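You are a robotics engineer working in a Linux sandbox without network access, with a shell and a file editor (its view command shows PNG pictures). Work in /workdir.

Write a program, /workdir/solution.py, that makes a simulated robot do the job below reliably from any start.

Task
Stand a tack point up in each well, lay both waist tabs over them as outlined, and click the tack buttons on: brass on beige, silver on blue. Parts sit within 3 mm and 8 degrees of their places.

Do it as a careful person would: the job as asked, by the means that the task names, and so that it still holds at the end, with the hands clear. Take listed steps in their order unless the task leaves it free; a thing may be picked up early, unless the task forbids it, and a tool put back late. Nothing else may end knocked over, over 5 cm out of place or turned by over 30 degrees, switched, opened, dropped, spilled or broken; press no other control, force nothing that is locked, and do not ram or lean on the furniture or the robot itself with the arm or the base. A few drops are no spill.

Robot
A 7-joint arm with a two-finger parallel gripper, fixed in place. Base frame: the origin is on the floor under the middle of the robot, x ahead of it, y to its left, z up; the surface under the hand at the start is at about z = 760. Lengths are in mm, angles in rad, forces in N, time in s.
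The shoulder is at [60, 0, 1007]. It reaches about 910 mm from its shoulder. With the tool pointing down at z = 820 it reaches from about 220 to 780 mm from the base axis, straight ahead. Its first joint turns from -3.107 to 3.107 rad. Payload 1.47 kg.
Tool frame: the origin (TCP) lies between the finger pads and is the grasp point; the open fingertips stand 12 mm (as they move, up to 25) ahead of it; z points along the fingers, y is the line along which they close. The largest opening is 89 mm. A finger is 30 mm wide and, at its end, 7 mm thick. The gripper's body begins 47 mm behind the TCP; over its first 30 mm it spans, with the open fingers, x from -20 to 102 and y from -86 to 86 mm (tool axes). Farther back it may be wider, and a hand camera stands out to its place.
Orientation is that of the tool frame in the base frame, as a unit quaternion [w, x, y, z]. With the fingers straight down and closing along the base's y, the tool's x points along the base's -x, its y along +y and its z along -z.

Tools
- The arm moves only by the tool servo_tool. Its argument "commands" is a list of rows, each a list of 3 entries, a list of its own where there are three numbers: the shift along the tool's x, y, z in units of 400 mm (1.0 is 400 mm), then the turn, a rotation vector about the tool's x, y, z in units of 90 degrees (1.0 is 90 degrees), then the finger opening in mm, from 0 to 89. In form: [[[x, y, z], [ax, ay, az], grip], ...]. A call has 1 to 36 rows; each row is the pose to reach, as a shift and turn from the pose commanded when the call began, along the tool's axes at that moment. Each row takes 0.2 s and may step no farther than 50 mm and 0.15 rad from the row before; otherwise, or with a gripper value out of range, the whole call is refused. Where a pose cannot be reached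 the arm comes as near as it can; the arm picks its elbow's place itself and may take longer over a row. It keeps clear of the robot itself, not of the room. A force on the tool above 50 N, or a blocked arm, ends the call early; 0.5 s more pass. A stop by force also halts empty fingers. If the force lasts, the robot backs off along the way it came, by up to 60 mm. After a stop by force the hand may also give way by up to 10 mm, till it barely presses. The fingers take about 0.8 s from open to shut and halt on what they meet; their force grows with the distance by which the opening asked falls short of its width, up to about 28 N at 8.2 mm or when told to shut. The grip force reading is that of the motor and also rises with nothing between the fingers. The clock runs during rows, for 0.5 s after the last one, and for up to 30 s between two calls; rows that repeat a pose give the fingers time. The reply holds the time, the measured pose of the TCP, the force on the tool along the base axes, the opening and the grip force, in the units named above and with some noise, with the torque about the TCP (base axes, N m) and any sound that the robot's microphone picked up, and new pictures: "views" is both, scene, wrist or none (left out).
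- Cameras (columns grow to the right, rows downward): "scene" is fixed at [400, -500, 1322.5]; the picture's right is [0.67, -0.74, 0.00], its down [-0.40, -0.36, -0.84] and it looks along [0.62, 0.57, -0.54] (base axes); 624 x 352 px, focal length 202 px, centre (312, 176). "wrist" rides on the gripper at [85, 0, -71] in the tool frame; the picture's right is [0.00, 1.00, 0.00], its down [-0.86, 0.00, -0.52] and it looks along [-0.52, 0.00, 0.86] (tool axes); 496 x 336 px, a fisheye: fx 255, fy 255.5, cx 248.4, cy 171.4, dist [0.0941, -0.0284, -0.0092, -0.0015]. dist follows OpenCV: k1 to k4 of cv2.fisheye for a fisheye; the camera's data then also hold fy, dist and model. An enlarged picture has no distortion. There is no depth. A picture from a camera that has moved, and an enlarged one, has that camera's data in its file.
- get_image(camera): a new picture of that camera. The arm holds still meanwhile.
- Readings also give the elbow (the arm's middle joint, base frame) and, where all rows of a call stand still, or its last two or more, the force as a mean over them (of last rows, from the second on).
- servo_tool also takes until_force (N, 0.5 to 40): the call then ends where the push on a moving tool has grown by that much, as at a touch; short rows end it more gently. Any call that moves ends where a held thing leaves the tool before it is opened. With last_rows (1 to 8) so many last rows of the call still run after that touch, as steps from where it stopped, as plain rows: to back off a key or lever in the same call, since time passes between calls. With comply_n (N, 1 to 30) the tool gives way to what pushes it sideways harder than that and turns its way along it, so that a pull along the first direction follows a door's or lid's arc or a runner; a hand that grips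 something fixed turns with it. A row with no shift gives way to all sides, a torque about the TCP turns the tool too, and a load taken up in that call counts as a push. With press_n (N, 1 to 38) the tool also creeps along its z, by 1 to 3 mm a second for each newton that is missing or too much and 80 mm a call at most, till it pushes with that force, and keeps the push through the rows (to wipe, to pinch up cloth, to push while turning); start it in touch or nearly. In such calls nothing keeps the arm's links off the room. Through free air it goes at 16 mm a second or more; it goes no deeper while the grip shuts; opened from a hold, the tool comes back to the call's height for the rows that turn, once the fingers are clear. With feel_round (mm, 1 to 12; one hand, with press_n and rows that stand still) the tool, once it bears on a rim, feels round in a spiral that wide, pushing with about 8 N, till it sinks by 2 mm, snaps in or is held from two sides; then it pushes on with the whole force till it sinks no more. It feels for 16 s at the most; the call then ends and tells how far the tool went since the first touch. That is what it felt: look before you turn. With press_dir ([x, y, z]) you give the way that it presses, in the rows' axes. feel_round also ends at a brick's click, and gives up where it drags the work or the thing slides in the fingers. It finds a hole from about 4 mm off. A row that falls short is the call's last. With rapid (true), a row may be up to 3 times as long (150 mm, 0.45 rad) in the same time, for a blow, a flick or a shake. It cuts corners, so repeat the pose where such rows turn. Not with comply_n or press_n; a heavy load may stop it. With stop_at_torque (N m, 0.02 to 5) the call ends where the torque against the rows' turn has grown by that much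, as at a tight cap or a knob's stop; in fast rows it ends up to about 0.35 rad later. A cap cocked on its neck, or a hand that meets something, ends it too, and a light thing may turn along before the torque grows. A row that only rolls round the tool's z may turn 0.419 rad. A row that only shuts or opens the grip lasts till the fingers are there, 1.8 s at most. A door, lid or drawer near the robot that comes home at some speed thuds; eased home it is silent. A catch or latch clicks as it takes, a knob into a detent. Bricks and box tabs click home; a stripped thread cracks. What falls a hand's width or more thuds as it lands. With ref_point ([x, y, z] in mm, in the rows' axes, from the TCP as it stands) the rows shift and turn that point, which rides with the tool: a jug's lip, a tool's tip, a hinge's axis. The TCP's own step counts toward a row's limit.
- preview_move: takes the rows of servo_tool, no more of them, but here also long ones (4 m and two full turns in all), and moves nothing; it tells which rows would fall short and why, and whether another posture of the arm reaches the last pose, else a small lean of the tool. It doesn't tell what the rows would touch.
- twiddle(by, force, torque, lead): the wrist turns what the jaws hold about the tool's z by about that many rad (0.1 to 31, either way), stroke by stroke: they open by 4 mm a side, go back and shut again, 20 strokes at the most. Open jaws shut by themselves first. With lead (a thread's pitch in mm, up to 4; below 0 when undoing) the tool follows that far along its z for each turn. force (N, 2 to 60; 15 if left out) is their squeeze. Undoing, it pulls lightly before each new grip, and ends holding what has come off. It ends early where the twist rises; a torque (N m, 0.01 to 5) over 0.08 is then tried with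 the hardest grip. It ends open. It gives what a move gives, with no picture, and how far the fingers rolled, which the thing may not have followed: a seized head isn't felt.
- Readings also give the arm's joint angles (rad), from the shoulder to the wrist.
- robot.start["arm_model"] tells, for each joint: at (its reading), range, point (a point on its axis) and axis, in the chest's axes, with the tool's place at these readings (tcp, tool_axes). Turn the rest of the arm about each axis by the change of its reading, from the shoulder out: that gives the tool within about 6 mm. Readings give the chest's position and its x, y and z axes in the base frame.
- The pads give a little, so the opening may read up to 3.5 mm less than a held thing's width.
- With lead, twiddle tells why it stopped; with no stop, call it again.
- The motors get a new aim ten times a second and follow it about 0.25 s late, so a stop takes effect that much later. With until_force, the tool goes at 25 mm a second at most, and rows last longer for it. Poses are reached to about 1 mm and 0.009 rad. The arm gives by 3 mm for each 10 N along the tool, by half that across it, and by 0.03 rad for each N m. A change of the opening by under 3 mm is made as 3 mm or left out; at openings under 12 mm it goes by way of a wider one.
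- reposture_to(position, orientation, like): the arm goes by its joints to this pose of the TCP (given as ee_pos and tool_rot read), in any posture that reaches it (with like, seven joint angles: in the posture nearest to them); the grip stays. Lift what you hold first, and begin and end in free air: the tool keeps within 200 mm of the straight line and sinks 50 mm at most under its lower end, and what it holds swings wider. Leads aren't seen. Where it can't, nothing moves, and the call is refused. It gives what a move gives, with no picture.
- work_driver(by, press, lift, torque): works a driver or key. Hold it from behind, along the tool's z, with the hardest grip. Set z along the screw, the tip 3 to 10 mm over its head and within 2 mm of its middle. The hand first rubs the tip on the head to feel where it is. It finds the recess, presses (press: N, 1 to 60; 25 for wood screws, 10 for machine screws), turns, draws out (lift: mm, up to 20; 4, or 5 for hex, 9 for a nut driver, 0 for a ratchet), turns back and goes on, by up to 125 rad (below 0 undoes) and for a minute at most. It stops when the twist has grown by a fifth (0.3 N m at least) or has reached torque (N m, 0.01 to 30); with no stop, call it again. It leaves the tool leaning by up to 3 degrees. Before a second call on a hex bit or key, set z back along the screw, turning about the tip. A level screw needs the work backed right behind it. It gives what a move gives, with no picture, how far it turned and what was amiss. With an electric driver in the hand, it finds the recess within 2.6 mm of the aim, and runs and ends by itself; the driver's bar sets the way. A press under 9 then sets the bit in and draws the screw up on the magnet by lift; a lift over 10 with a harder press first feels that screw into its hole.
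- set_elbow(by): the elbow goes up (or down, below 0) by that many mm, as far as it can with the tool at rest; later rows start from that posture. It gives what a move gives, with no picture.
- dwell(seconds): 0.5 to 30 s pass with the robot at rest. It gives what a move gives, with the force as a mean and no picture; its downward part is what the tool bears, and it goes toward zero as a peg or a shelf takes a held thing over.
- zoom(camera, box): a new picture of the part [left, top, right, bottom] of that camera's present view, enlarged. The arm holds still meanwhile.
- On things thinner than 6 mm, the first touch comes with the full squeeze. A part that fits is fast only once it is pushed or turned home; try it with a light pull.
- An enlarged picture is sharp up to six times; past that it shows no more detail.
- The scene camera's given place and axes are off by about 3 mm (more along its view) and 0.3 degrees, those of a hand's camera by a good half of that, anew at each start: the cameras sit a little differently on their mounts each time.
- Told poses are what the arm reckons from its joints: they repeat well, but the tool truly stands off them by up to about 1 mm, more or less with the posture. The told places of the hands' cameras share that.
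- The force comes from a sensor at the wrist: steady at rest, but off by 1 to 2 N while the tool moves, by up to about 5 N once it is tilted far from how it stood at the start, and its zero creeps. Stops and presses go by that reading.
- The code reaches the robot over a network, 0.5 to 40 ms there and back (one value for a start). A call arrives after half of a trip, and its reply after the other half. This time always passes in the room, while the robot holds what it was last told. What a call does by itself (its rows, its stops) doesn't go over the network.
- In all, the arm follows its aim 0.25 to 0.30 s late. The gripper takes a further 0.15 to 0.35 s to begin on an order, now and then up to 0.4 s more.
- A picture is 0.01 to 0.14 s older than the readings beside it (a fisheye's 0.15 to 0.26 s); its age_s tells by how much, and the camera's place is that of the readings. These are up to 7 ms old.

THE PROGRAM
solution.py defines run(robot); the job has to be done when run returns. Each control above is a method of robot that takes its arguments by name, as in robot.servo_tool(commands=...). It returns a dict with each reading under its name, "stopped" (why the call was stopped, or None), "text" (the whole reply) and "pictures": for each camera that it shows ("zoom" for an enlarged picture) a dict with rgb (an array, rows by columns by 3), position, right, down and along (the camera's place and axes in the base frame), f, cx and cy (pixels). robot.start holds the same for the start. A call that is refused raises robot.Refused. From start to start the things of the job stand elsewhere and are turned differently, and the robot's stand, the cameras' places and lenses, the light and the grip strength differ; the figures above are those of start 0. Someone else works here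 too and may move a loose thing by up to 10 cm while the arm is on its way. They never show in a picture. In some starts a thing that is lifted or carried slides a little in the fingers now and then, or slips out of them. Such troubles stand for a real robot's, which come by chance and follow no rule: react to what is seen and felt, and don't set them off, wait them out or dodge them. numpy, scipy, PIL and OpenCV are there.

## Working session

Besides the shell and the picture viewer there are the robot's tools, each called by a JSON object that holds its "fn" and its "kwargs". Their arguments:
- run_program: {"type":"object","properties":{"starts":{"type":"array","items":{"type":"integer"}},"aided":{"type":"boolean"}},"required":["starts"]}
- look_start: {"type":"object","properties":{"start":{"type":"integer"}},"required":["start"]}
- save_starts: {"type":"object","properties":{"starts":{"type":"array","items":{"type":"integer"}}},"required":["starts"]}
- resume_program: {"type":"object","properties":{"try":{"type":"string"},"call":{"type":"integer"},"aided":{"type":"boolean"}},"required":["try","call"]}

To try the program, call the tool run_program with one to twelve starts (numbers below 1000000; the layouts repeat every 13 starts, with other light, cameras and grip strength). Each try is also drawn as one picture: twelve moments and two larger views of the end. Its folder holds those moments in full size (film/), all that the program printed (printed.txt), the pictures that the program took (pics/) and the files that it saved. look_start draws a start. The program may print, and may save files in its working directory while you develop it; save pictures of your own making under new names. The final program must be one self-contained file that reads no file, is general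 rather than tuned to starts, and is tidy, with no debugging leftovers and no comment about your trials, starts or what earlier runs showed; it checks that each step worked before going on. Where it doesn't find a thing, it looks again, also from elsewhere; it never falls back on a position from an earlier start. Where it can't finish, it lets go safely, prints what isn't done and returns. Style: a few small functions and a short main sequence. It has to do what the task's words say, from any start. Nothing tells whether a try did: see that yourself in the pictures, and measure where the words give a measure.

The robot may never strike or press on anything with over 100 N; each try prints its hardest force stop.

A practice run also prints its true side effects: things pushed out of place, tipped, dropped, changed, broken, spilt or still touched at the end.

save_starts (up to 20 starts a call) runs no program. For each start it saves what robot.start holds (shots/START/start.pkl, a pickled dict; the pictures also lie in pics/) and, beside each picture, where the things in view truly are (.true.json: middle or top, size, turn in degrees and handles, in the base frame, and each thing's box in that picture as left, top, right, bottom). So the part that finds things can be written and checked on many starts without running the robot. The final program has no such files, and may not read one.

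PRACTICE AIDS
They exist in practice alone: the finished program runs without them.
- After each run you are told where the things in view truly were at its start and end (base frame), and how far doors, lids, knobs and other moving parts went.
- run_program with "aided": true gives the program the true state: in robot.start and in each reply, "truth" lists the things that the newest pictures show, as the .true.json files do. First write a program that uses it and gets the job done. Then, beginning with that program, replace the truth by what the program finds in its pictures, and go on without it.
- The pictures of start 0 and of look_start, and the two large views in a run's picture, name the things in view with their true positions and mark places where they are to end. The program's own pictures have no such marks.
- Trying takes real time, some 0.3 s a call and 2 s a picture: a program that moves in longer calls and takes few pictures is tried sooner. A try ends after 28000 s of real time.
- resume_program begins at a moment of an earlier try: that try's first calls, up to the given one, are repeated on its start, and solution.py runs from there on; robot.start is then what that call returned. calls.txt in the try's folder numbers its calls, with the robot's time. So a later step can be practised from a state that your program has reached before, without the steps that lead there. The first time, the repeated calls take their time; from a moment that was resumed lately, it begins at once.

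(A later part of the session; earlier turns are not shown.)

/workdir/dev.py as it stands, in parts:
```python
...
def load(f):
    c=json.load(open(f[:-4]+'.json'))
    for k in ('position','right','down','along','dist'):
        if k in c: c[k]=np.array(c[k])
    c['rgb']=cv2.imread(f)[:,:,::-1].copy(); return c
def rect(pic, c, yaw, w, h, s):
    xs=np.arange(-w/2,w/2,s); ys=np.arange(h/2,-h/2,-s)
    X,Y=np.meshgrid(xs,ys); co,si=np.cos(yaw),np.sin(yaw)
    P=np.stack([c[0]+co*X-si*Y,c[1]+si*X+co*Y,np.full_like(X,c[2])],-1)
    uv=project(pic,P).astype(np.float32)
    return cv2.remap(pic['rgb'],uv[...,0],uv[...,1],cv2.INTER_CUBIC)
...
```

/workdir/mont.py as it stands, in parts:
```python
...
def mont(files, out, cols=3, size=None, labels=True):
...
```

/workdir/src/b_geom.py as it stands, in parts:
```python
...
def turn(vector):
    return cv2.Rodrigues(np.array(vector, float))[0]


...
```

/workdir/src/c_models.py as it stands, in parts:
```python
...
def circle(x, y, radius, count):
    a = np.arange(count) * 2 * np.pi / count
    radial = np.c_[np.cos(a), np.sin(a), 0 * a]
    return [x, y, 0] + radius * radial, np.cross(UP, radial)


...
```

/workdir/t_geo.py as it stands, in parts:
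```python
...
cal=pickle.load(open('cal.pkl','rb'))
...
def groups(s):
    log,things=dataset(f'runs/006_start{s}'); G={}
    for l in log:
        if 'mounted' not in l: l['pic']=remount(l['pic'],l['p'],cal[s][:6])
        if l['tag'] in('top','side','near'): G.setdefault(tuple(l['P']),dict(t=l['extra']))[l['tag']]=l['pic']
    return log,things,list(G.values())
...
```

View /workdir/v/a.png

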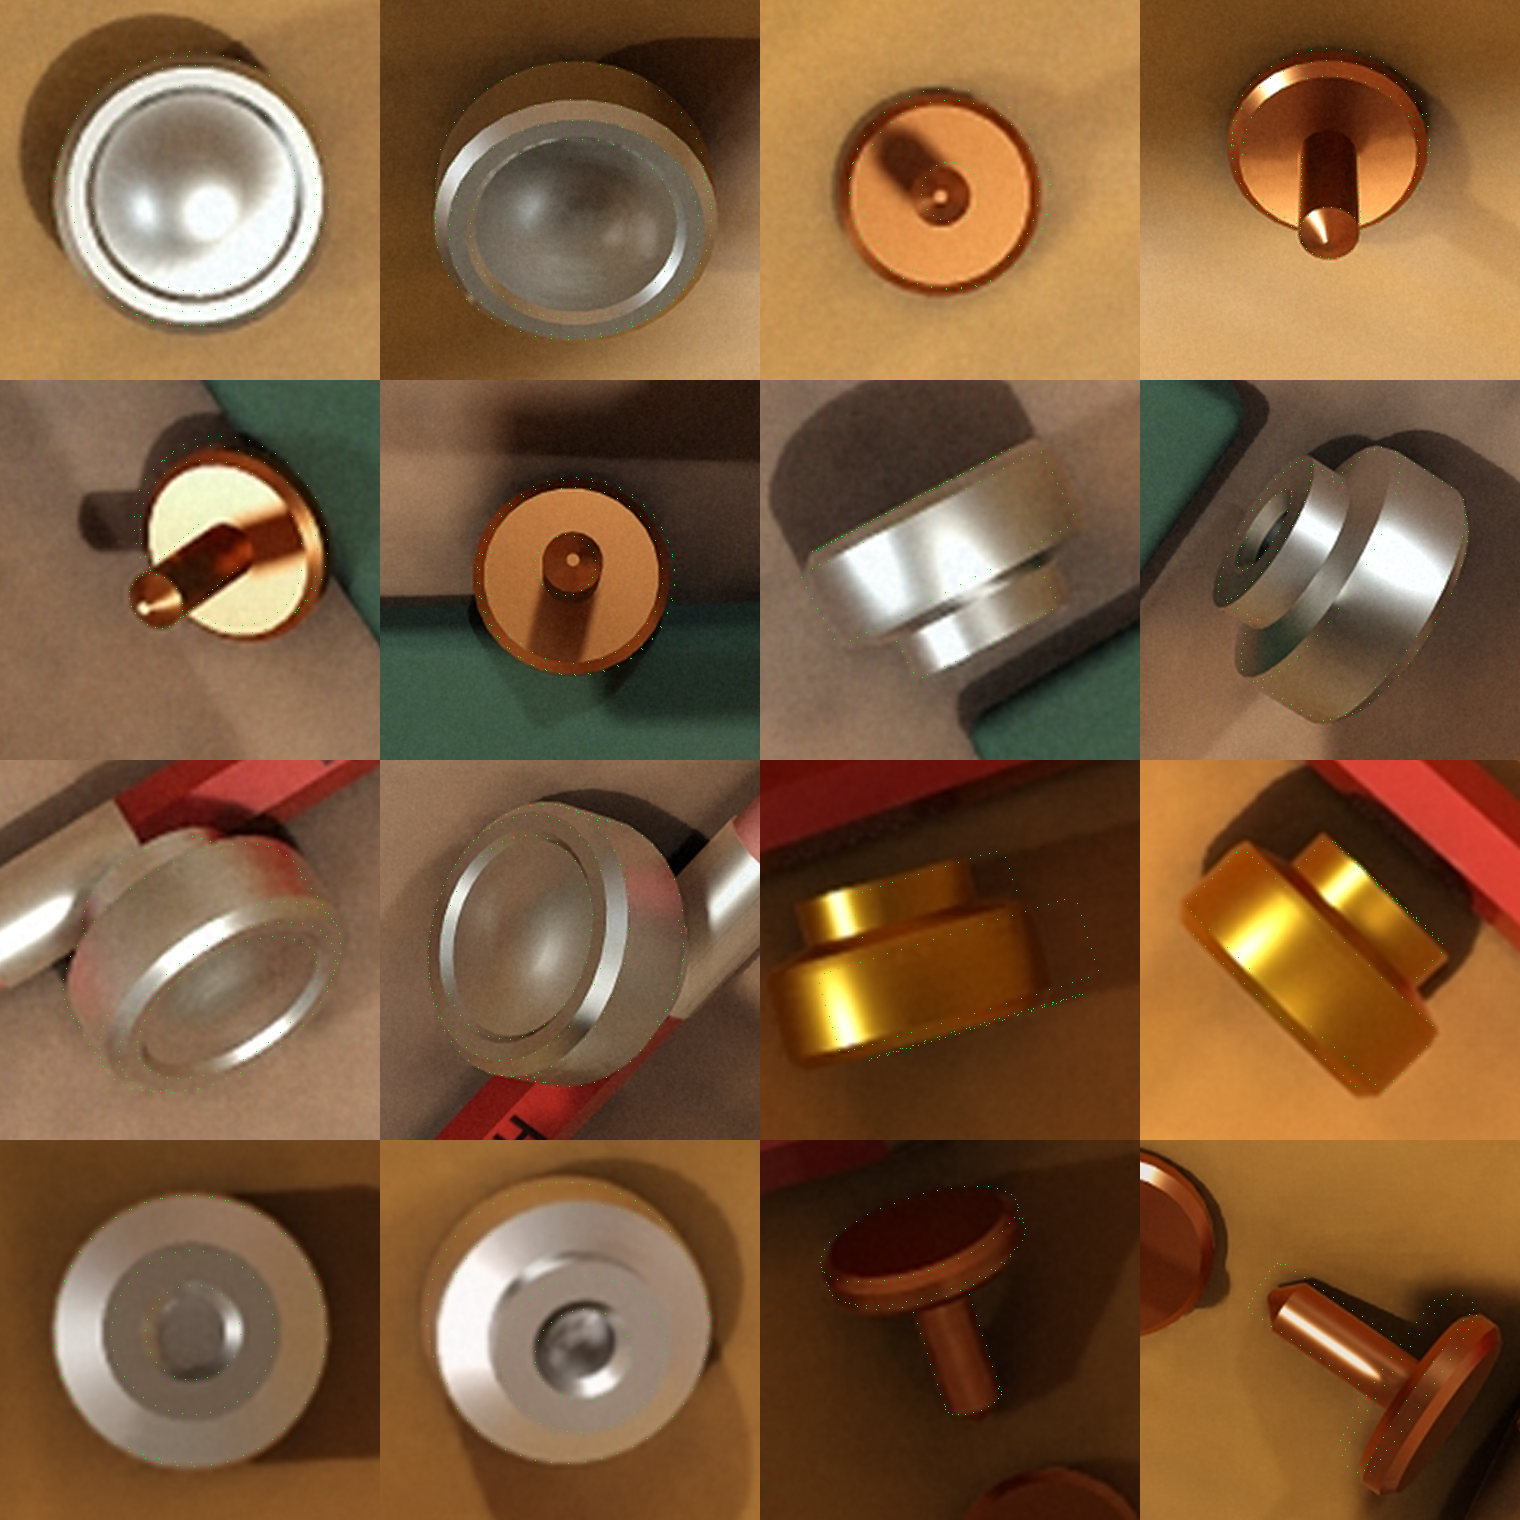

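```bash
cd /workdir; ls; cat base.py; for f in src/*.py; do echo "#### $f"; cat $f; done
```

```text
ba.py
base.py
cal.pkl
dev.py
exp1.py
exp2.py
exp3.py
exp4.py
mont.py
pics
runs
shots
show_truth.py
solution.py
src
start0
t_cal.py
t_geo.py
v
vis.py
import numpy as np, cv2, pickle
from scipy.spatial.transform import Rotation as Rot

def rot_of(q):
    return Rot.from_quat([q[1], q[2], q[3], q[0]]).as_matrix()

def attitude(yaw, pitch=0.0):
    c, s = np.cos(yaw), np.sin(yaw)
    return np.array([[-c, -s, 0], [-s, c, 0], [0, 0, -1.]]) @ Rot.from_rotvec([0, pitch, 0]).as_matrix()

def usable(yaw, p):
    mid = np.arctan2(p[1], p[0]) - np.pi
    return mid + (yaw - mid + np.pi) % (2 * np.pi) - np.pi

def project(cam, P):
    d = np.asarray(P, float) - cam['position']
    x, y, z = d @ cam['right'], d @ cam['down'], d @ cam['along']
    if 'dist' in cam:
        r = np.hypot(x, y) + 1e-9; t = np.arctan2(r, z); k = cam['dist']
        g = t * (1 + k[0] * t**2 + k[1] * t**4 + k[2] * t**6 + k[3] * t**8) / r
    else:
        g = 1 / np.maximum(z, 1e-3)
    return np.stack([cam['cx'] + cam['f'] * x * g, cam['cy'] + cam.get('fy', cam['f']) * y * g], -1)

CAM = np.array([85., 0, -71]); CAMDIR = np.array([-0.518, 0, 0.855])
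class Arm:
    def __init__(s, robot):
        s.robot = robot; s.take(robot.start); s.grip = min(89., s.r['opening'])
        s.cp, s.cR = s.p.copy(), s.R.copy()
        s.yaw = usable(np.arctan2(-s.R[0, 1], s.R[1, 1]), s.p); s.pitch = np.arcsin(s.R[2, 0])
        w = robot.start['pictures']['wrist']; s.lens = {k: w[k] for k in ('f', 'fy', 'cx', 'cy', 'dist')}
        s.campos = s.R.T @ (w['position'] - s.p); s.camrot = s.R.T @ np.array([w['right'], w['down'], w['along']]).T
    def take(s, r):
        s.r = r; s.p = np.array(r['ee_pos'], float); s.R = rot_of(r['tool_rot']); return r
    def cam(s):
        A = s.R @ s.camrot
        return dict(s.lens, position=s.p + s.R @ s.campos, right=A[:, 0], down=A[:, 1], along=A[:, 2])
    def go(s, p, yaw=None, pitch=None, g=None, step=45., hold=3, **kw):
        p = np.array(p, float)
        yaw = s.yaw if yaw is None else usable(yaw, p); pitch = s.pitch if pitch is None else pitch
        s.grip = s.grip if g is None else g
        n = int(np.ceil(max(np.linalg.norm(p - s.cp) / step, np.hypot(yaw - s.yaw, pitch - s.pitch) / 0.135, 1)))
        way = [(s.cp + (p - s.cp) * k / n, s.yaw + (yaw - s.yaw) * k / n, s.pitch + (pitch - s.pitch) * k / n) for k in range(1, n + 1)]
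        way += [way[-1]] * hold
        while way:
            part, way = way[:20], way[20:]
            rows = [[list(s.cR.T @ (q - s.cp) / 400), list(Rot.from_matrix(s.cR.T @ attitude(y, t)).as_rotvec() / (np.pi / 2)), float(s.grip)] for q, y, t in part]
            s.take(s.robot.servo_tool(commands=rows, **(kw if not way else {k: v for k, v in kw.items() if k != 'views'})))
            s.cp, s.yaw, s.pitch = part[-1]; s.cR = attitude(s.yaw, s.pitch)
            if s.r['stopped'] or np.linalg.norm(s.p - s.cp) > 4 or Rot.from_matrix(s.R.T @ s.cR).magnitude() > 0.025:
                print('OFF', s.r['stopped'], np.round(s.p - s.cp, 1), np.round(p), round(yaw, 2), round(pitch, 2), s.r['joint angles']); s.cp, s.cR = s.p.copy(), s.R.copy()
                s.yaw += (np.arctan2(-s.R[0, 1], s.R[1, 1]) - s.yaw + np.pi) % (2 * np.pi) - np.pi; s.pitch = np.arcsin(s.R[2, 0])
                break
        return s.r
    def face(s, P, yaw, pitch, dist, **kw):
        R = attitude(yaw, pitch)
        return s.go(np.array(P) - R @ (CAM + dist * CAMDIR), yaw, pitch, **kw)
    def zoom(s, P, half):
        c = s.cam(); u, v = project(c, P)
        h = half * c['f'] / np.linalg.norm(np.array(P) - c['position'])
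        box = [max(u - h, 0), max(v - h, 0), min(u + h, 496), min(v + h, 336)]
        return s.robot.zoom(camera='wrist', box=[int(round(b)) for b in box])['pictures']['zoom']

def stretch(p, R):
    d = p - 247 * R[:, 2] - np.array([60, 0, 1007.]); along = d @ R[:, 2]
    return np.hypot(along, np.sqrt(d @ d - along**2) - 76)
#### src/a_head.py
"""Sets jeans buttons: tacks into the jig's wells, waist tabs over them, buttons clicked on top.

Everything is found in the hand camera's pictures by fitting edge models of the things.
Lengths are in mm, angles in rad, places in the base frame.
"""
from collections import namedtuple

import cv2
import numpy as np
from scipy import ndimage
from scipy.optimize import least_squares
from scipy.spatial.transform import Rotation

UP = np.array([0.0, 0.0, 1.0])

#### src/b_geom.py

# ---------------------------------------------------------------- geometry

def unit(v):
    return v / (np.linalg.norm(v, axis=-1, keepdims=True) + 1e-12)


def heading(angle):
    return np.array([np.cos(angle), np.sin(angle), 0.0])


def bearing(v):
    return np.arctan2(v[1], v[0])


def wrap(angle):
    return (angle + np.pi) % (2 * np.pi) - np.pi


def turn(vector):
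    return cv2.Rodrigues(np.array(vector, float))[0]


def project(pic, points):
    """Pixel places of points in a pinhole or fisheye picture."""
    d = points - pic["position"]
    x, y, z = d @ pic["right"], d @ pic["down"], d @ pic["along"]
    if "dist" in pic:
        r = np.hypot(x, y) + 1e-9
        angle = np.arctan2(r, z)
        gain = angle * np.polyval([*pic["dist"][::-1], 1], angle ** 2) / r
    else:
        gain = 1 / np.maximum(z, 1e-3)
    return np.stack([pic["cx"] + pic["f"] * x * gain, pic["cy"] + pic.get("fy", pic["f"]) * y * gain], -1)


def onto_level(eye, points, z):
    """Where the rays from the eye through the points meet the level z."""
    return eye + (points - eye) * (z - eye[2]) / (points[..., 2:] - eye[2])

#### src/c_models.py

# ---------------------------------------------------------------- edge models
# A model maps a pose and the camera's place to edge points, their tangents and which are seen.

def polygon(corners, step):
    corners = np.c_[corners, np.zeros(len(corners))]
    points, tangents = [], []
    for a, b in zip(corners, np.roll(corners, -1, 0)):
        length = np.linalg.norm(b - a)
        along = np.linspace(2, length - 2, int(length / step))
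        points += [a + s * unit(b - a) for s in along]
        tangents += [unit(b - a)] * len(along)
    return np.array(points), np.array(tangents)


def circle(x, y, radius, count):
    a = np.arange(count) * 2 * np.pi / count
    radial = np.c_[np.cos(a), np.sin(a), 0 * a]
    return [x, y, 0] + radius * radial, np.cross(UP, radial)


def arrow(back, shoulder, tip, half, y=0.0):
    return polygon(np.array([[back, -half], [shoulder, -half], [tip, 0], [shoulder, half], [back, half]]) + [0, y], 3.0)


class Flat:
    """Edges in one plane. Pose: place, heading, and lean about the base's x and y."""

    def __init__(self, *pieces):
        self.points, self.tangents = (np.vstack(p) for p in zip(*pieces))

    @staticmethod
    def axes(pose):
        return turn([pose[4], pose[5], 0]) @ turn(pose[3] * UP)

    def __call__(self, pose, eye, cull=True):
        R = self.axes(pose)
        return pose[:3] + self.points @ R.T, self.tangents @ R.T, np.ones(len(self.points), bool)


class Turned:
    """A body of revolution, given by (height, radius) of its outline and of further rings on its faces.

    Pose: the middle, then the rotation that takes its axis from upright."""

    def __init__(self, profile, rings):
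        self.height, self.radius = profile[-1][0], max(r for _, r in profile)
        self.profile = np.array(profile) - [self.height / 2, 0]
        pieces = [circle(0, 0, r, int(14 + 4 * r)) for _, r in rings]
        self.points = np.vstack([p + (h - self.height / 2) * UP for (p, _), (h, _) in zip(pieces, rings)])
        self.tangents = np.vstack([t for _, t in pieces])
        walls = [(np.arange(a[0] + 0.5, b[0], 0.8), a[1]) for a, b in zip(self.profile, self.profile[1:]) if a[1] == b[1]]
        self.walls = np.array([(h, side * r) for hs, r in walls for h in hs for side in (-1, 1)])

    def __call__(self, pose, eye, cull=True):
        R = turn([pose[3], pose[4], 0])
        sight = unit((eye - pose[:3]) @ R)
        side = unit(np.cross(UP, sight + 1e-6))
        points = np.vstack([self.points, self.walls[:, :1] * UP + self.walls[:, 1:] * side])
        tangents = np.vstack([self.tangents, np.tile(UP, (len(self.walls), 1))])
        seen = None
        if cull:
            ray = points[:, None] + np.arange(0.6, 20, 0.7)[:, None] * sight
            bound = np.interp(ray[..., 2], *self.profile.T, left=0, right=0)
            seen = ~(np.hypot(ray[..., 0], ray[..., 1]) < bound - 0.15).any(1)
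            seen &= np.linalg.norm(np.cross(tangents, sight), axis=1) > 0.35
        return pose[:3] + points @ R.T, tangents @ R.T, seen


JIG = Flat(*[arrow(-78 - d, 58.57 + 0.39 * d, 80.88 + 1.48 * d, 20.51 + d, y) for y in (-34, 34) for d in (-1.15, 1.15)])
TAB = Flat(arrow(-75, 57, 78, 18), *[circle(x, 0, 2.85, 16) for x in (-52, -12, 42)])
TACK = Turned([(0, 7), (1.8, 7), (2.5, 6.2), (2.51, 2), (13, 2), (15, 0.3)], [(0, 7), (1.8, 7), (2.5, 6.2), (13, 2)])
BUTTON = Turned([(0, 5.5), (3.5, 5.5), (4.5, 9.25), (10, 9.25), (11, 8.3)], [(0, 3.2), (0, 5.5), (4.5, 9.25), (10, 9.25), (11, 8.3), (11, 6.9)])

#### src/d_fit.py

# ---------------------------------------------------------------- fitting models to pictures

DARK = 14.0
TONES = np.array([[1 / 3, 2, 0], [1 / 3, -2, 1], [1 / 3, 0, -1]], np.float32)


def tones(rgb):
    """Brightness, redness and yellowness on a log scale; shadows change the last two little."""
    return np.log(rgb + DARK) @ TONES


def plan(pic, centre, half, step):
    """Tones of the picture laid onto the level of centre (rows along y), and where they are valid."""
    s = np.arange(-round(half / step), round(half / step) + 1) * step
    x, y = np.meshgrid(s, s)
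    uv = project(pic, centre + np.dstack([x, y, 0 * x])).astype(np.float32)
    shrink = step * pic["f"] / np.linalg.norm(centre - pic["position"])
    rgb = cv2.GaussianBlur(pic["rgb"].astype(np.float32), (0, 0), max(0.4 * shrink, 0.3))
    valid = ((uv > 1) & (uv < np.array(rgb.shape[1::-1]) - 2)).all(-1)
    return tones(cv2.remap(rgb, uv, None, cv2.INTER_LINEAR, borderMode=cv2.BORDER_REPLICATE)), valid


def edge_field(tone, valid, blur=1.0):
    """Direction of the edges as a doubled angle, with a length near 1 where they are clear."""
    gx, gy = (ndimage.gaussian_filter(tone, (blur, blur, 0), order=o) for o in ((0, 1, 0), (1, 0, 0)))
    z = ((gx + 1j * gy) ** 2).sum(-1) / ((gx ** 2 + gy ** 2).sum(-1) + (0.03 / blur) ** 2) * valid
    return np.dstack([z.real, z.imag]).astype(np.float32)


def stencil(model, pose, eye, step, size):
    """The model's edges as they would lie in a plan on the pose's level."""
    points, tangents, seen = model(pose, eye)
    at = onto_level(eye, points[seen], pose[2])
    along = onto_level(eye, points[seen] + 0.1 * tangents[seen], pose[2]) - at
    angle = 2 * np.arctan2(along[:, 1], along[:, 0])
    col, row = (np.round((at - pose[:3])[:, :2] / step).astype(int).clip(-size, size) + size).T
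    image = np.zeros((2 * size + 1, 2 * size + 1, 2), np.float32)
    np.add.at(image, (row, col), -np.c_[np.cos(angle), np.sin(angle)] / len(at))
    return image


def search(model, pics, centre, attitudes, span, step, heights=(0.0,), keep=3):
    """The best matches (score, pose) within span of centre, over the given attitudes and heights."""
    size = int(np.linalg.norm(model.points, axis=1).max() * (1.5 if isinstance(model, Turned) else 1.1) / step)
    cells = round(span / step)
    fields = [edge_field(*plan(pic, centre, (cells + size) * step, step)) for pic in pics]
    found = []
    for attitude in attitudes:
        pose = np.r_[centre, attitude]
        maps = [cv2.matchTemplate(field, stencil(model, pose, pic["position"], step, size), cv2.TM_CCORR)
                for pic, field in zip(pics, fields)]
        for dz in heights:
            total = 0
            for pic, scores in zip(pics, maps):
                shift = (onto_level(pic["position"], centre + dz * UP, centre[2]) - centre)[:2] / step
                total = total + cv2.warpAffine(scores, np.c_[np.eye(2), -shift], scores.shape[::-1]) / len(pics)
            _, score, _, cell = cv2.minMaxLoc(total)
            found.append((score, np.r_[centre + [(cell[0] - cells) * step, (cell[1] - cells) * step, dz], attitude]))
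    return sorted(found, key=lambda f: -f[0])[:keep]


def nearest_edges(model, pose, pic, reach):
    """For each visible model point the edge near it: (point numbers, pixel, normal in mm a pixel, weight)."""
    points, tangents, seen = model(pose, pic["position"])
    uv = project(pic, points)
    along = unit(project(pic, points + 0.1 * tangents) - uv)
    scale = pic["f"] / np.mean((points - pic["position"]) @ pic["along"])
    index = np.flatnonzero(seen & (uv > 4).all(1) & (uv < np.array(pic["rgb"].shape[1::-1]) - 5).all(1))
    uv, normal = uv[index], along[index] @ [[0, 1], [-1, 0]]
    blur = max(0.8, 0.12 * scale)
    s = np.arange(-reach * scale - 3 * blur, reach * scale + 3 * blur, 0.25)
    at = (uv[:, None] + s[:, None] * normal[:, None]).astype(np.float32)
    if len(index) == 0:
        return index, uv, normal, np.zeros(0)
    rgb = cv2.remap(cv2.GaussianBlur(pic["rgb"].astype(np.float32), (0, 0), 0.6 * blur), at, None, cv2.INTER_LINEAR)
    change = ndimage.gaussian_filter1d(rgb, 3 * blur, axis=1, order=1) / (ndimage.gaussian_filter1d(rgb, 24 * blur, axis=1) + DARK)
    slope = np.linalg.norm(change @ TONES, axis=2) * 4 * blur
    peaks = slope * (slope == ndimage.maximum_filter1d(slope, 3, axis=1))
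    strength = peaks / (peaks + 0.06) * np.exp(-0.5 * (s / (0.6 * reach * scale)) ** 2)
    best = strength.argmax(1)
    return index, uv + s[best, None] * normal, normal / scale, strength.max(1)


def misfit(model, pose, pic, edges):
    index, uv, normal, weight = edges
    return ((project(pic, model(pose, pic["position"], False)[0][index]) - uv) * normal).sum(1) * weight


def refine(model, pose, pics, reaches, free=None):
    """Pulls the model onto the pictures' edges. Returns (how well they agree, 0 to 1; pose)."""
    free = np.arange(len(pose)) if free is None else np.array(free)
    scale = np.r_[1, 1, 1, np.full(len(pose) - 3, 1 / np.abs(model.points).max())][free]
    for reach in reaches:
        edges = [nearest_edges(model, pose, pic, reach) for pic in pics]

        def moved(change):
            return pose + np.bincount(free, change * scale, len(pose))

        def errors(change):
            return np.concatenate([misfit(model, moved(change), p, e) for p, e in zip(pics, edges)] + [0.03 * change])

        pose = moved(least_squares(errors, np.zeros(len(free)), loss="cauchy", f_scale=0.25 * reach, max_nfev=6).x)
    weights = np.concatenate([nearest_edges(model, pose, pic, reaches[-1])[3] for pic in pics])
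    return weights.sum() / max(len(weights), 30), pose
```

```bash
cd /workdir; cat dev.py vis.py t_cal.py t_geo.py exp4.py mont.py
```

```text
import numpy as np, cv2, pickle, json, glob
from base import *
def load(f):
    c=json.load(open(f[:-4]+'.json'))
    for k in ('position','right','down','along','dist'):
        if k in c: c[k]=np.array(c[k])
    c['rgb']=cv2.imread(f)[:,:,::-1].copy(); return c
def rect(pic, c, yaw, w, h, s):
    xs=np.arange(-w/2,w/2,s); ys=np.arange(h/2,-h/2,-s)
    X,Y=np.meshgrid(xs,ys); co,si=np.cos(yaw),np.sin(yaw)
    P=np.stack([c[0]+co*X-si*Y,c[1]+si*X+co*Y,np.full_like(X,c[2])],-1)
    uv=project(pic,P).astype(np.float32)
    return cv2.remap(pic['rgb'],uv[...,0],uv[...,1],cv2.INTER_CUBIC)
def save(f,im): cv2.imwrite(f,np.ascontiguousarray(im[:,:,::-1]))
def dataset(run):
    log,things=pickle.load(open(f'{run}/log.pkl','rb'))
    zs=sorted(glob.glob(f'{run}/pics/*zoom.png')); ws=sorted(glob.glob(f'{run}/pics/*wrist.png')); k=0
    for l in log:
        if l['tag']=='wide': f=ws[1]
        else: f=zs[k]; k+=1
        l['file']=f; l['pic']['rgb']=cv2.imread(f)[:,:,::-1].copy()
    assert k==len(zs),(k,len(zs))
    return log,things
import glob as _g
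for _f in sorted(_g.glob('/workdir/src/[a-e]_*.py')): exec(compile(open(_f).read(),_f,'exec'))
import pickle, json, glob, time, sys
from dev import dataset, load, save, rect
from mont import mont
np.set_printoptions(suppress=True,precision=2,linewidth=170)
def overlay(model,pose,pic,half=16,size=240,col=(0,255,0)):
    P=pose[:3]; u,v=project(pic,P); k=half*pic['f']/((P-pic['position'])@pic['along']); s=k/(size/2)
    im=cv2.warpAffine(pic['rgb'],np.array([[s,0,u-k],[0,s,v-k]]),(size,size),flags=cv2.INTER_CUBIC|cv2.WARP_INVERSE_MAP)[:,:,::-1].copy()
    if model is not None:
        p,t,seen=model(pose,pic['position'])
        for q in (project(pic,p[seen])-[u-k,v-k])/s:
            x,y=int(round(q[0])),int(round(q[1]))
            if 0<=x<size and 0<=y<size: im[y,x]=col
    return im
from vis import *
def remount(pic,tcp,mount):
    A=np.array([pic['right'],pic['down'],pic['along']]).T@turn(mount[3:])
    return dict(pic,position=tcp+A@mount[:3],right=A[:,0],down=A[:,1],along=A[:,2])
out={}
for s in range(13,25):
    log,things=dataset(f'runs/006_start{s}'); T={t['name']:t for t in things}['button jig']
    t0=time.time()
    w=log[0]['pic']; c=np.r_[w['position'][:2],773]
    f=search(JIG,[w],c,[(a,0,0) for a in np.radians(np.arange(0,360,3))],300,1.6,keep=120)
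    sc,pose=f[0]; other=max(a for a,p in f if np.linalg.norm(p[:2]-pose[:2])>8 or abs(wrap(p[3]-pose[3]))>0.2)
    print(s,round(sc,2),round(other,2),pose[:2]-T['centre'][:2],np.degrees(wrap(pose[3]-np.radians(T['yaw']))).round(1),round(time.time()-t0,1),end=' | ')
    L=[l for l in log if l['tag']=='jig']; poses=[]
    for l in L:
        sc,p=search(JIG,[l['pic']],pose[:3],[(pose[3]+a,0,0) for a in np.radians(np.arange(-3,3.1,0.75))],10,0.6)[0]
        q,p=refine(JIG,p,[l['pic']],(1.5,1,0.6,0.6)); poses.append(p); print(round(sc,2),round(q,2),end='; ')
    edges=[nearest_edges(JIG,p,l['pic'],0.6) for p,l in zip(poses,L)]
    A=np.array([L[0]['pic'][k] for k in('right','down','along')]).T
    m0=np.r_[(L[0]['pic']['position']-L[0]['p'])@A,0,0,0]
    fun=lambda x:np.concatenate([misfit(JIG,np.r_[x[6:],0,0],remount(l['pic'],l['p'],x[:6]),e) for l,e in zip(L,edges)]+[(x[:6]-m0)/[2,2,2,.004,.004,.004]])
    x=least_squares(fun,np.r_[m0,poses[0][:4]],x_scale='jac').x
    print(x[:3]-m0[:3],np.degrees(x[3:6]),x[6:9],np.std(fun(x)).round(2))
    out[s]=x
pickle.dump(out,open('cal.pkl','wb'))
from vis import *
cal=pickle.load(open('cal.pkl','rb'))
def remount(pic,tcp,mount):
    A=np.array([pic['right'],pic['down'],pic['along']]).T@turn(mount[3:])
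    return dict(pic,position=tcp+A@mount[:3],right=A[:,0],down=A[:,1],along=A[:,2])
def sphere(step):
    out=[]
    for tilt in np.arange(0,np.pi+0.01,step):
        n=max(1,round(2*np.pi*np.sin(tilt)/step))
        out+=[tilt*heading(2*np.pi*k/n)[:2] for k in range(n)]
    return out
def groups(s):
    log,things=dataset(f'runs/006_start{s}'); G={}
    for l in log:
        if 'mounted' not in l: l['pic']=remount(l['pic'],l['p'],cal[s][:6])
        if l['tag'] in('top','side','near'): G.setdefault(tuple(l['P']),dict(t=l['extra']))[l['tag']]=l['pic']
    return log,things,list(G.values())
if __name__=='__main__':
    ims=[]
    for s,pick in ((24,[0,1,9,10,6]),(19,[10]),(15,[10]),(16,[7])):
        for i,g in enumerate(groups(s)[2]):
            if i not in pick: continue
            t=g['t']; M=TACK if 'copper' in t['name'] else BUTTON; pics=[g[k] for k in('top','side','near') if k in g]
            t0=time.time(); f=search(M,pics,np.array(t['centre']),sphere(np.pi/16),6,0.4,heights=(-2,-1,0,1,2)); t1=time.time()
            q,p=max((refine(M,p,pics,(1,0.7,0.4)) for _,p in f),key=lambda r:r[0])
            print(s,t['name'],t['tilt'],round(f[0][0],2),round(q,2),p[:3]-t['centre'],np.degrees(np.hypot(*p[3:])).round(1),round(t1-t0,1),round(time.time()-t1,1))
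            ims+=[overlay(M,p,pic,13,380) for pic in (pics[0],pics[-1])]
    mont(ims,'v/a.png',4)
def run(robot):
    a = Arm(robot); log = []; things = {}
    def note(r):
        for t in r['truth']: things[(t['name'], tuple(t['centre']))] = t
    note(robot.start)
    def snap(tag, P, half, extra=None):
        c = a.cam(); u, v = project(c, P)
        h = max(half * c['f'] / np.linalg.norm(np.array(P) - c['position']), 41)
        r = robot.zoom(camera='wrist', box=[int(round(b)) for b in (max(u - h, 0), max(v - h, 0), min(u + h, 496), min(v + h, 336))]); note(r)
        log.append(dict(tag=tag, pic=r['pictures']['zoom'], p=a.p.copy(), R=a.R.copy(), q=a.r['joint angles'], P=np.array(P), extra=extra))
    T = {t['name']: t for t in robot.start['truth']}
    J = np.array(T['button jig']['centre']); J[2] = 773; jy = np.radians(T['button jig']['yaw'])
    az = np.arctan2(J[1], J[0])
    a.go([a.p[0], a.p[1], 1130])
    a.face(J, az - np.pi, np.radians(31), 460, views='wrist'); note(a.r)
    log.append(dict(tag='wide', pic=a.r['pictures']['wrist'], p=a.p.copy(), R=a.R.copy()))
    for psi, pitch, d in [(-180, 25, 330), (-60, 0, 220), (-180, 0, 200), (-300, 0, 220)]:
        a.face(J, az + np.radians(psi), np.radians(pitch), d); snap('jig', J, 115)
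    a.face(J, az - np.pi, np.radians(31), 460)
    e1 = np.array([np.cos(jy), np.sin(jy), 0]); e2 = np.array([-np.sin(jy), np.cos(jy), 0])
    for j in (-1, 0, 1):
        for i in (-2, -1, 0, 1, 2)[::1 if j else -1]:
            P = J + 190 * i * e1 + 190 * j * e2; P[2] = 765
            if not 330 < np.hypot(*P[:2]) < 880: continue
            a.face(P, np.arctan2(P[1], P[0]) - np.pi, np.radians(31), 465); snap('tile', P, 125)
    a.face(J, az - np.pi, np.radians(31), 460)
    parts = sorted([t for t in things.values() if 'tack' in t['name']], key=lambda t: np.arctan2(t['centre'][1] - J[1], t['centre'][0] - J[0]))
    for t in parts:
        P = np.array(t['centre']); pz = np.arctan2(P[1], P[0]); out = np.arctan2(P[1] - J[1], P[0] - J[0])
        a.face(P, pz - np.pi, np.radians(31), 340, g=32); snap('top', P, 50, t)
        a.face(P, out, np.radians(0), 340); snap('side', P, 50, t)
        G = P + [0, 0, 75]
        if stretch(G, attitude(out)) < 635:
            up = a.cp.copy()
            a.go(G); snap('near', P, 25, t); a.go(up, hold=0)
    for t in things.values():
        if 'waist' in t['name']:
            P = np.array(t['centre']); a.face(P, np.arctan2(P[1], P[0]) - np.pi, np.radians(31), 340); snap('tab', P, 100, t)
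    for l in log:
        l['pic']['rgb'] = None
    pickle.dump((log, list(things.values())), open('log.pkl', 'wb'))
import sys, cv2, numpy as np
def mont(files, out, cols=3, size=None, labels=True):
    ims=[]
    for f in files:
        im=cv2.imread(f) if isinstance(f,str) else f
        if size: 
            k=size/max(im.shape[:2]); im=cv2.resize(im,None,fx=k,fy=k,interpolation=cv2.INTER_AREA if k<1 else cv2.INTER_CUBIC)
        im=im.copy()
        if labels and isinstance(f,str): cv2.putText(im,f.split('/')[-1][:-4],(3,12),0,0.4,(0,255,255),1)
        ims.append(im)
    H=max(i.shape[0] for i in ims); W=max(i.shape[1] for i in ims)
    rows=(len(ims)+cols-1)//cols
    g=np.zeros((rows*H,cols*W,3),np.uint8)
    for k,im in enumerate(ims):
        g[k//cols*H:k//cols*H+im.shape[0],k%cols*W:k%cols*W+im.shape[1]]=im
    cv2.imwrite(out,g)
if __name__=='__main__':
    mont(sys.argv[4:],sys.argv[1],int(sys.argv[2]),int(sys.argv[3]) or None)
```

View /workdir/start0/pics/000_wrist.png

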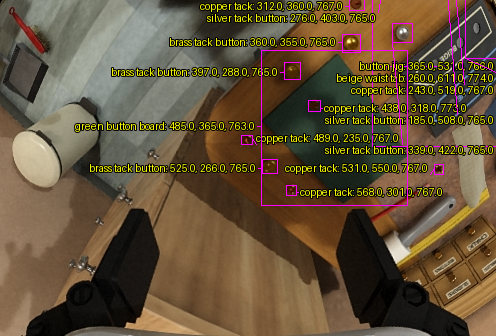

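```bash
cd /workdir; ls runs; ls runs/006_start13 | head; python3 - <<'E'
import pickle
s=pickle.load(open('shots/0/start.pkl','rb'))
print(s.keys())
import json,glob
f=sorted(glob.glob('shots/0/pics/*.true.json'))
print(f)
d=json.load(open(f[0]))
for t in (d if isinstance(d,list) else d.get('things',d)): print(t)
E
```

```text
002_start1
003_start0
004_start0
005_start0
005_start3
006_start13
006_start14
006_start15
006_start16
006_start17
006_start18
006_start19
006_start20
006_start21
006_start22
006_start23
006_start24
calls.txt
film
film.png
log.pkl
pics
printed.txt
solution.py
dict_keys(['stopped', 'text', 't', 'ee_pos', 'tool_rot', 'force', 'torque', 'opening', 'finger_force', 'joint angles', 'elbow', 'chest position', 'chest axes', 'pictures', 'arm_model'])
['shots/0/pics/000_scene.true.json', 'shots/0/pics/000_wrist.true.json']
{'name': 'button jig', 'centre': [365.0, 531.0, 766.0], 'size': [180.0, 128.0, 13.0], 'yaw': -45.0, 'tilt': 0, 'foot_top_z': [760.0, 773.0], 'box': [91, 190, 158, 213]}
{'name': 'beige waist tab', 'centre': [260.0, 611.0, 774.0], 'size': [153.0, 36.0, 4.0], 'yaw': 50.0, 'tilt': 0, 'foot_top_z': [772.0, 776.0], 'box': [69, 192, 105, 217]}
{'name': 'copper tack', 'centre': [438.0, 318.0, 773.0], 'size': [14.0, 14.0, 15.0], 'yaw': -125.0, 'tilt': 0, 'foot_top_z': [766.0, 781.0]}
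{'name': 'copper tack', 'centre': [312.0, 360.0, 767.0], 'size': [14.0, 14.0, 15.0], 'yaw': -88.0, 'tilt': 0, 'foot_top_z': [760.0, 775.0]}
{'name': 'copper tack', 'centre': [568.0, 301.0, 767.0], 'size': [14.0, 14.0, 15.0], 'yaw': -33.0, 'tilt': 0, 'foot_top_z': [760.0, 775.0]}
{'name': 'blue waist tab', 'centre': [205.0, 658.0, 774.0], 'size': [153.0, 36.0, 4.0], 'yaw': 50.0, 'tilt': 0, 'foot_top_z': [772.0, 776.0], 'box': [46, 193, 86, 219]}
{'name': 'copper tack', 'centre': [489.0, 235.0, 767.0], 'size': [14.0, 14.0, 15.0], 'yaw': -47.0, 'tilt': 0, 'foot_top_z': [760.0, 775.0]}
{'name': 'copper tack', 'centre': [243.0, 519.0, 767.0], 'size': [14.0, 14.0, 15.0], 'yaw': -32.0, 'tilt': 0, 'foot_top_z': [760.0, 775.0]}
{'name': 'copper tack', 'centre': [531.0, 550.0, 767.0], 'size': [14.0, 14.0, 15.0], 'yaw': -83.0, 'tilt': 0, 'foot_top_z': [760.0, 775.0]}
{'name': 'brass tack button', 'centre': [360.0, 355.0, 765.0], 'size': [19.0, 18.0, 11.0], 'yaw': -33.0, 'tilt': 0, 'foot_top_z': [760.0, 771.0]}
{'name': 'brass tack button', 'centre': [525.0, 266.0, 765.0], 'size': [19.0, 18.0, 11.0], 'yaw': 95.0, 'tilt': 0, 'foot_top_z': [760.0, 771.0]}
{'name': 'brass tack button', 'centre': [397.0, 288.0, 765.0], 'size': [19.0, 18.0, 11.0], 'yaw': 72.0, 'tilt': 0, 'foot_top_z': [760.0, 771.0]}
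{'name': 'silver tack button', 'centre': [276.0, 403.0, 765.0], 'size': [19.0, 18.0, 11.0], 'yaw': -72.0, 'tilt': 0, 'foot_top_z': [760.0, 771.0]}
{'name': 'silver tack button', 'centre': [185.0, 508.0, 765.0], 'size': [19.0, 18.0, 11.0], 'yaw': 15.0, 'tilt': 0, 'foot_top_z': [760.0, 771.0], 'box': [62, 225, 70, 230]}
{'name': 'silver tack button', 'centre': [339.0, 422.0, 765.0], 'size': [19.0, 18.0, 11.0], 'yaw': 0.0, 'tilt': 0, 'foot_top_z': [760.0, 771.0]}
{'name': 'green button board', 'centre': [485.0, 365.0, 763.0], 'size': [125.0, 190.0, 6.0], 'yaw': -45.0, 'tilt': 0, 'foot_top_z': [760.0, 766.0], 'box': [141, 191, 197, 223]}
```

```bash
cd /workdir; cat > t_well.py <<'E'
from t_geo import *
ims=[]
for s in range(13,25):
    log,things,G=groups(s); x=cal[s]; J=x[6:9]; yaw=x[9]
    L=[l for l in log if l['tag']=='jig']
    ims.append(rect(L[0]['pic'],J,yaw,190,136,0.5)[:,:,::-1])
mont(ims,'v/a.png',4)
s=13; log,things,G=groups(s); x=cal[s]; J=x[6:9]; yaw=x[9]; L=[l for l in log if l['tag']=='jig']
ims=[]
for l in L:
    for wx in (-52,-12,42):
        c=J+turn(yaw*UP)@[wx,34,0]
        im=rect(l['pic'],c,yaw,24,24,0.08)[:,:,::-1].copy()
        for r in (7,8): cv2.circle(im,(150,150),int(r/0.08),(0,255,0),1)
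        ims.append(im)
mont(ims,'v/b.png',6,250)
E
python3 t_well.py
```

```text
(no output)
```

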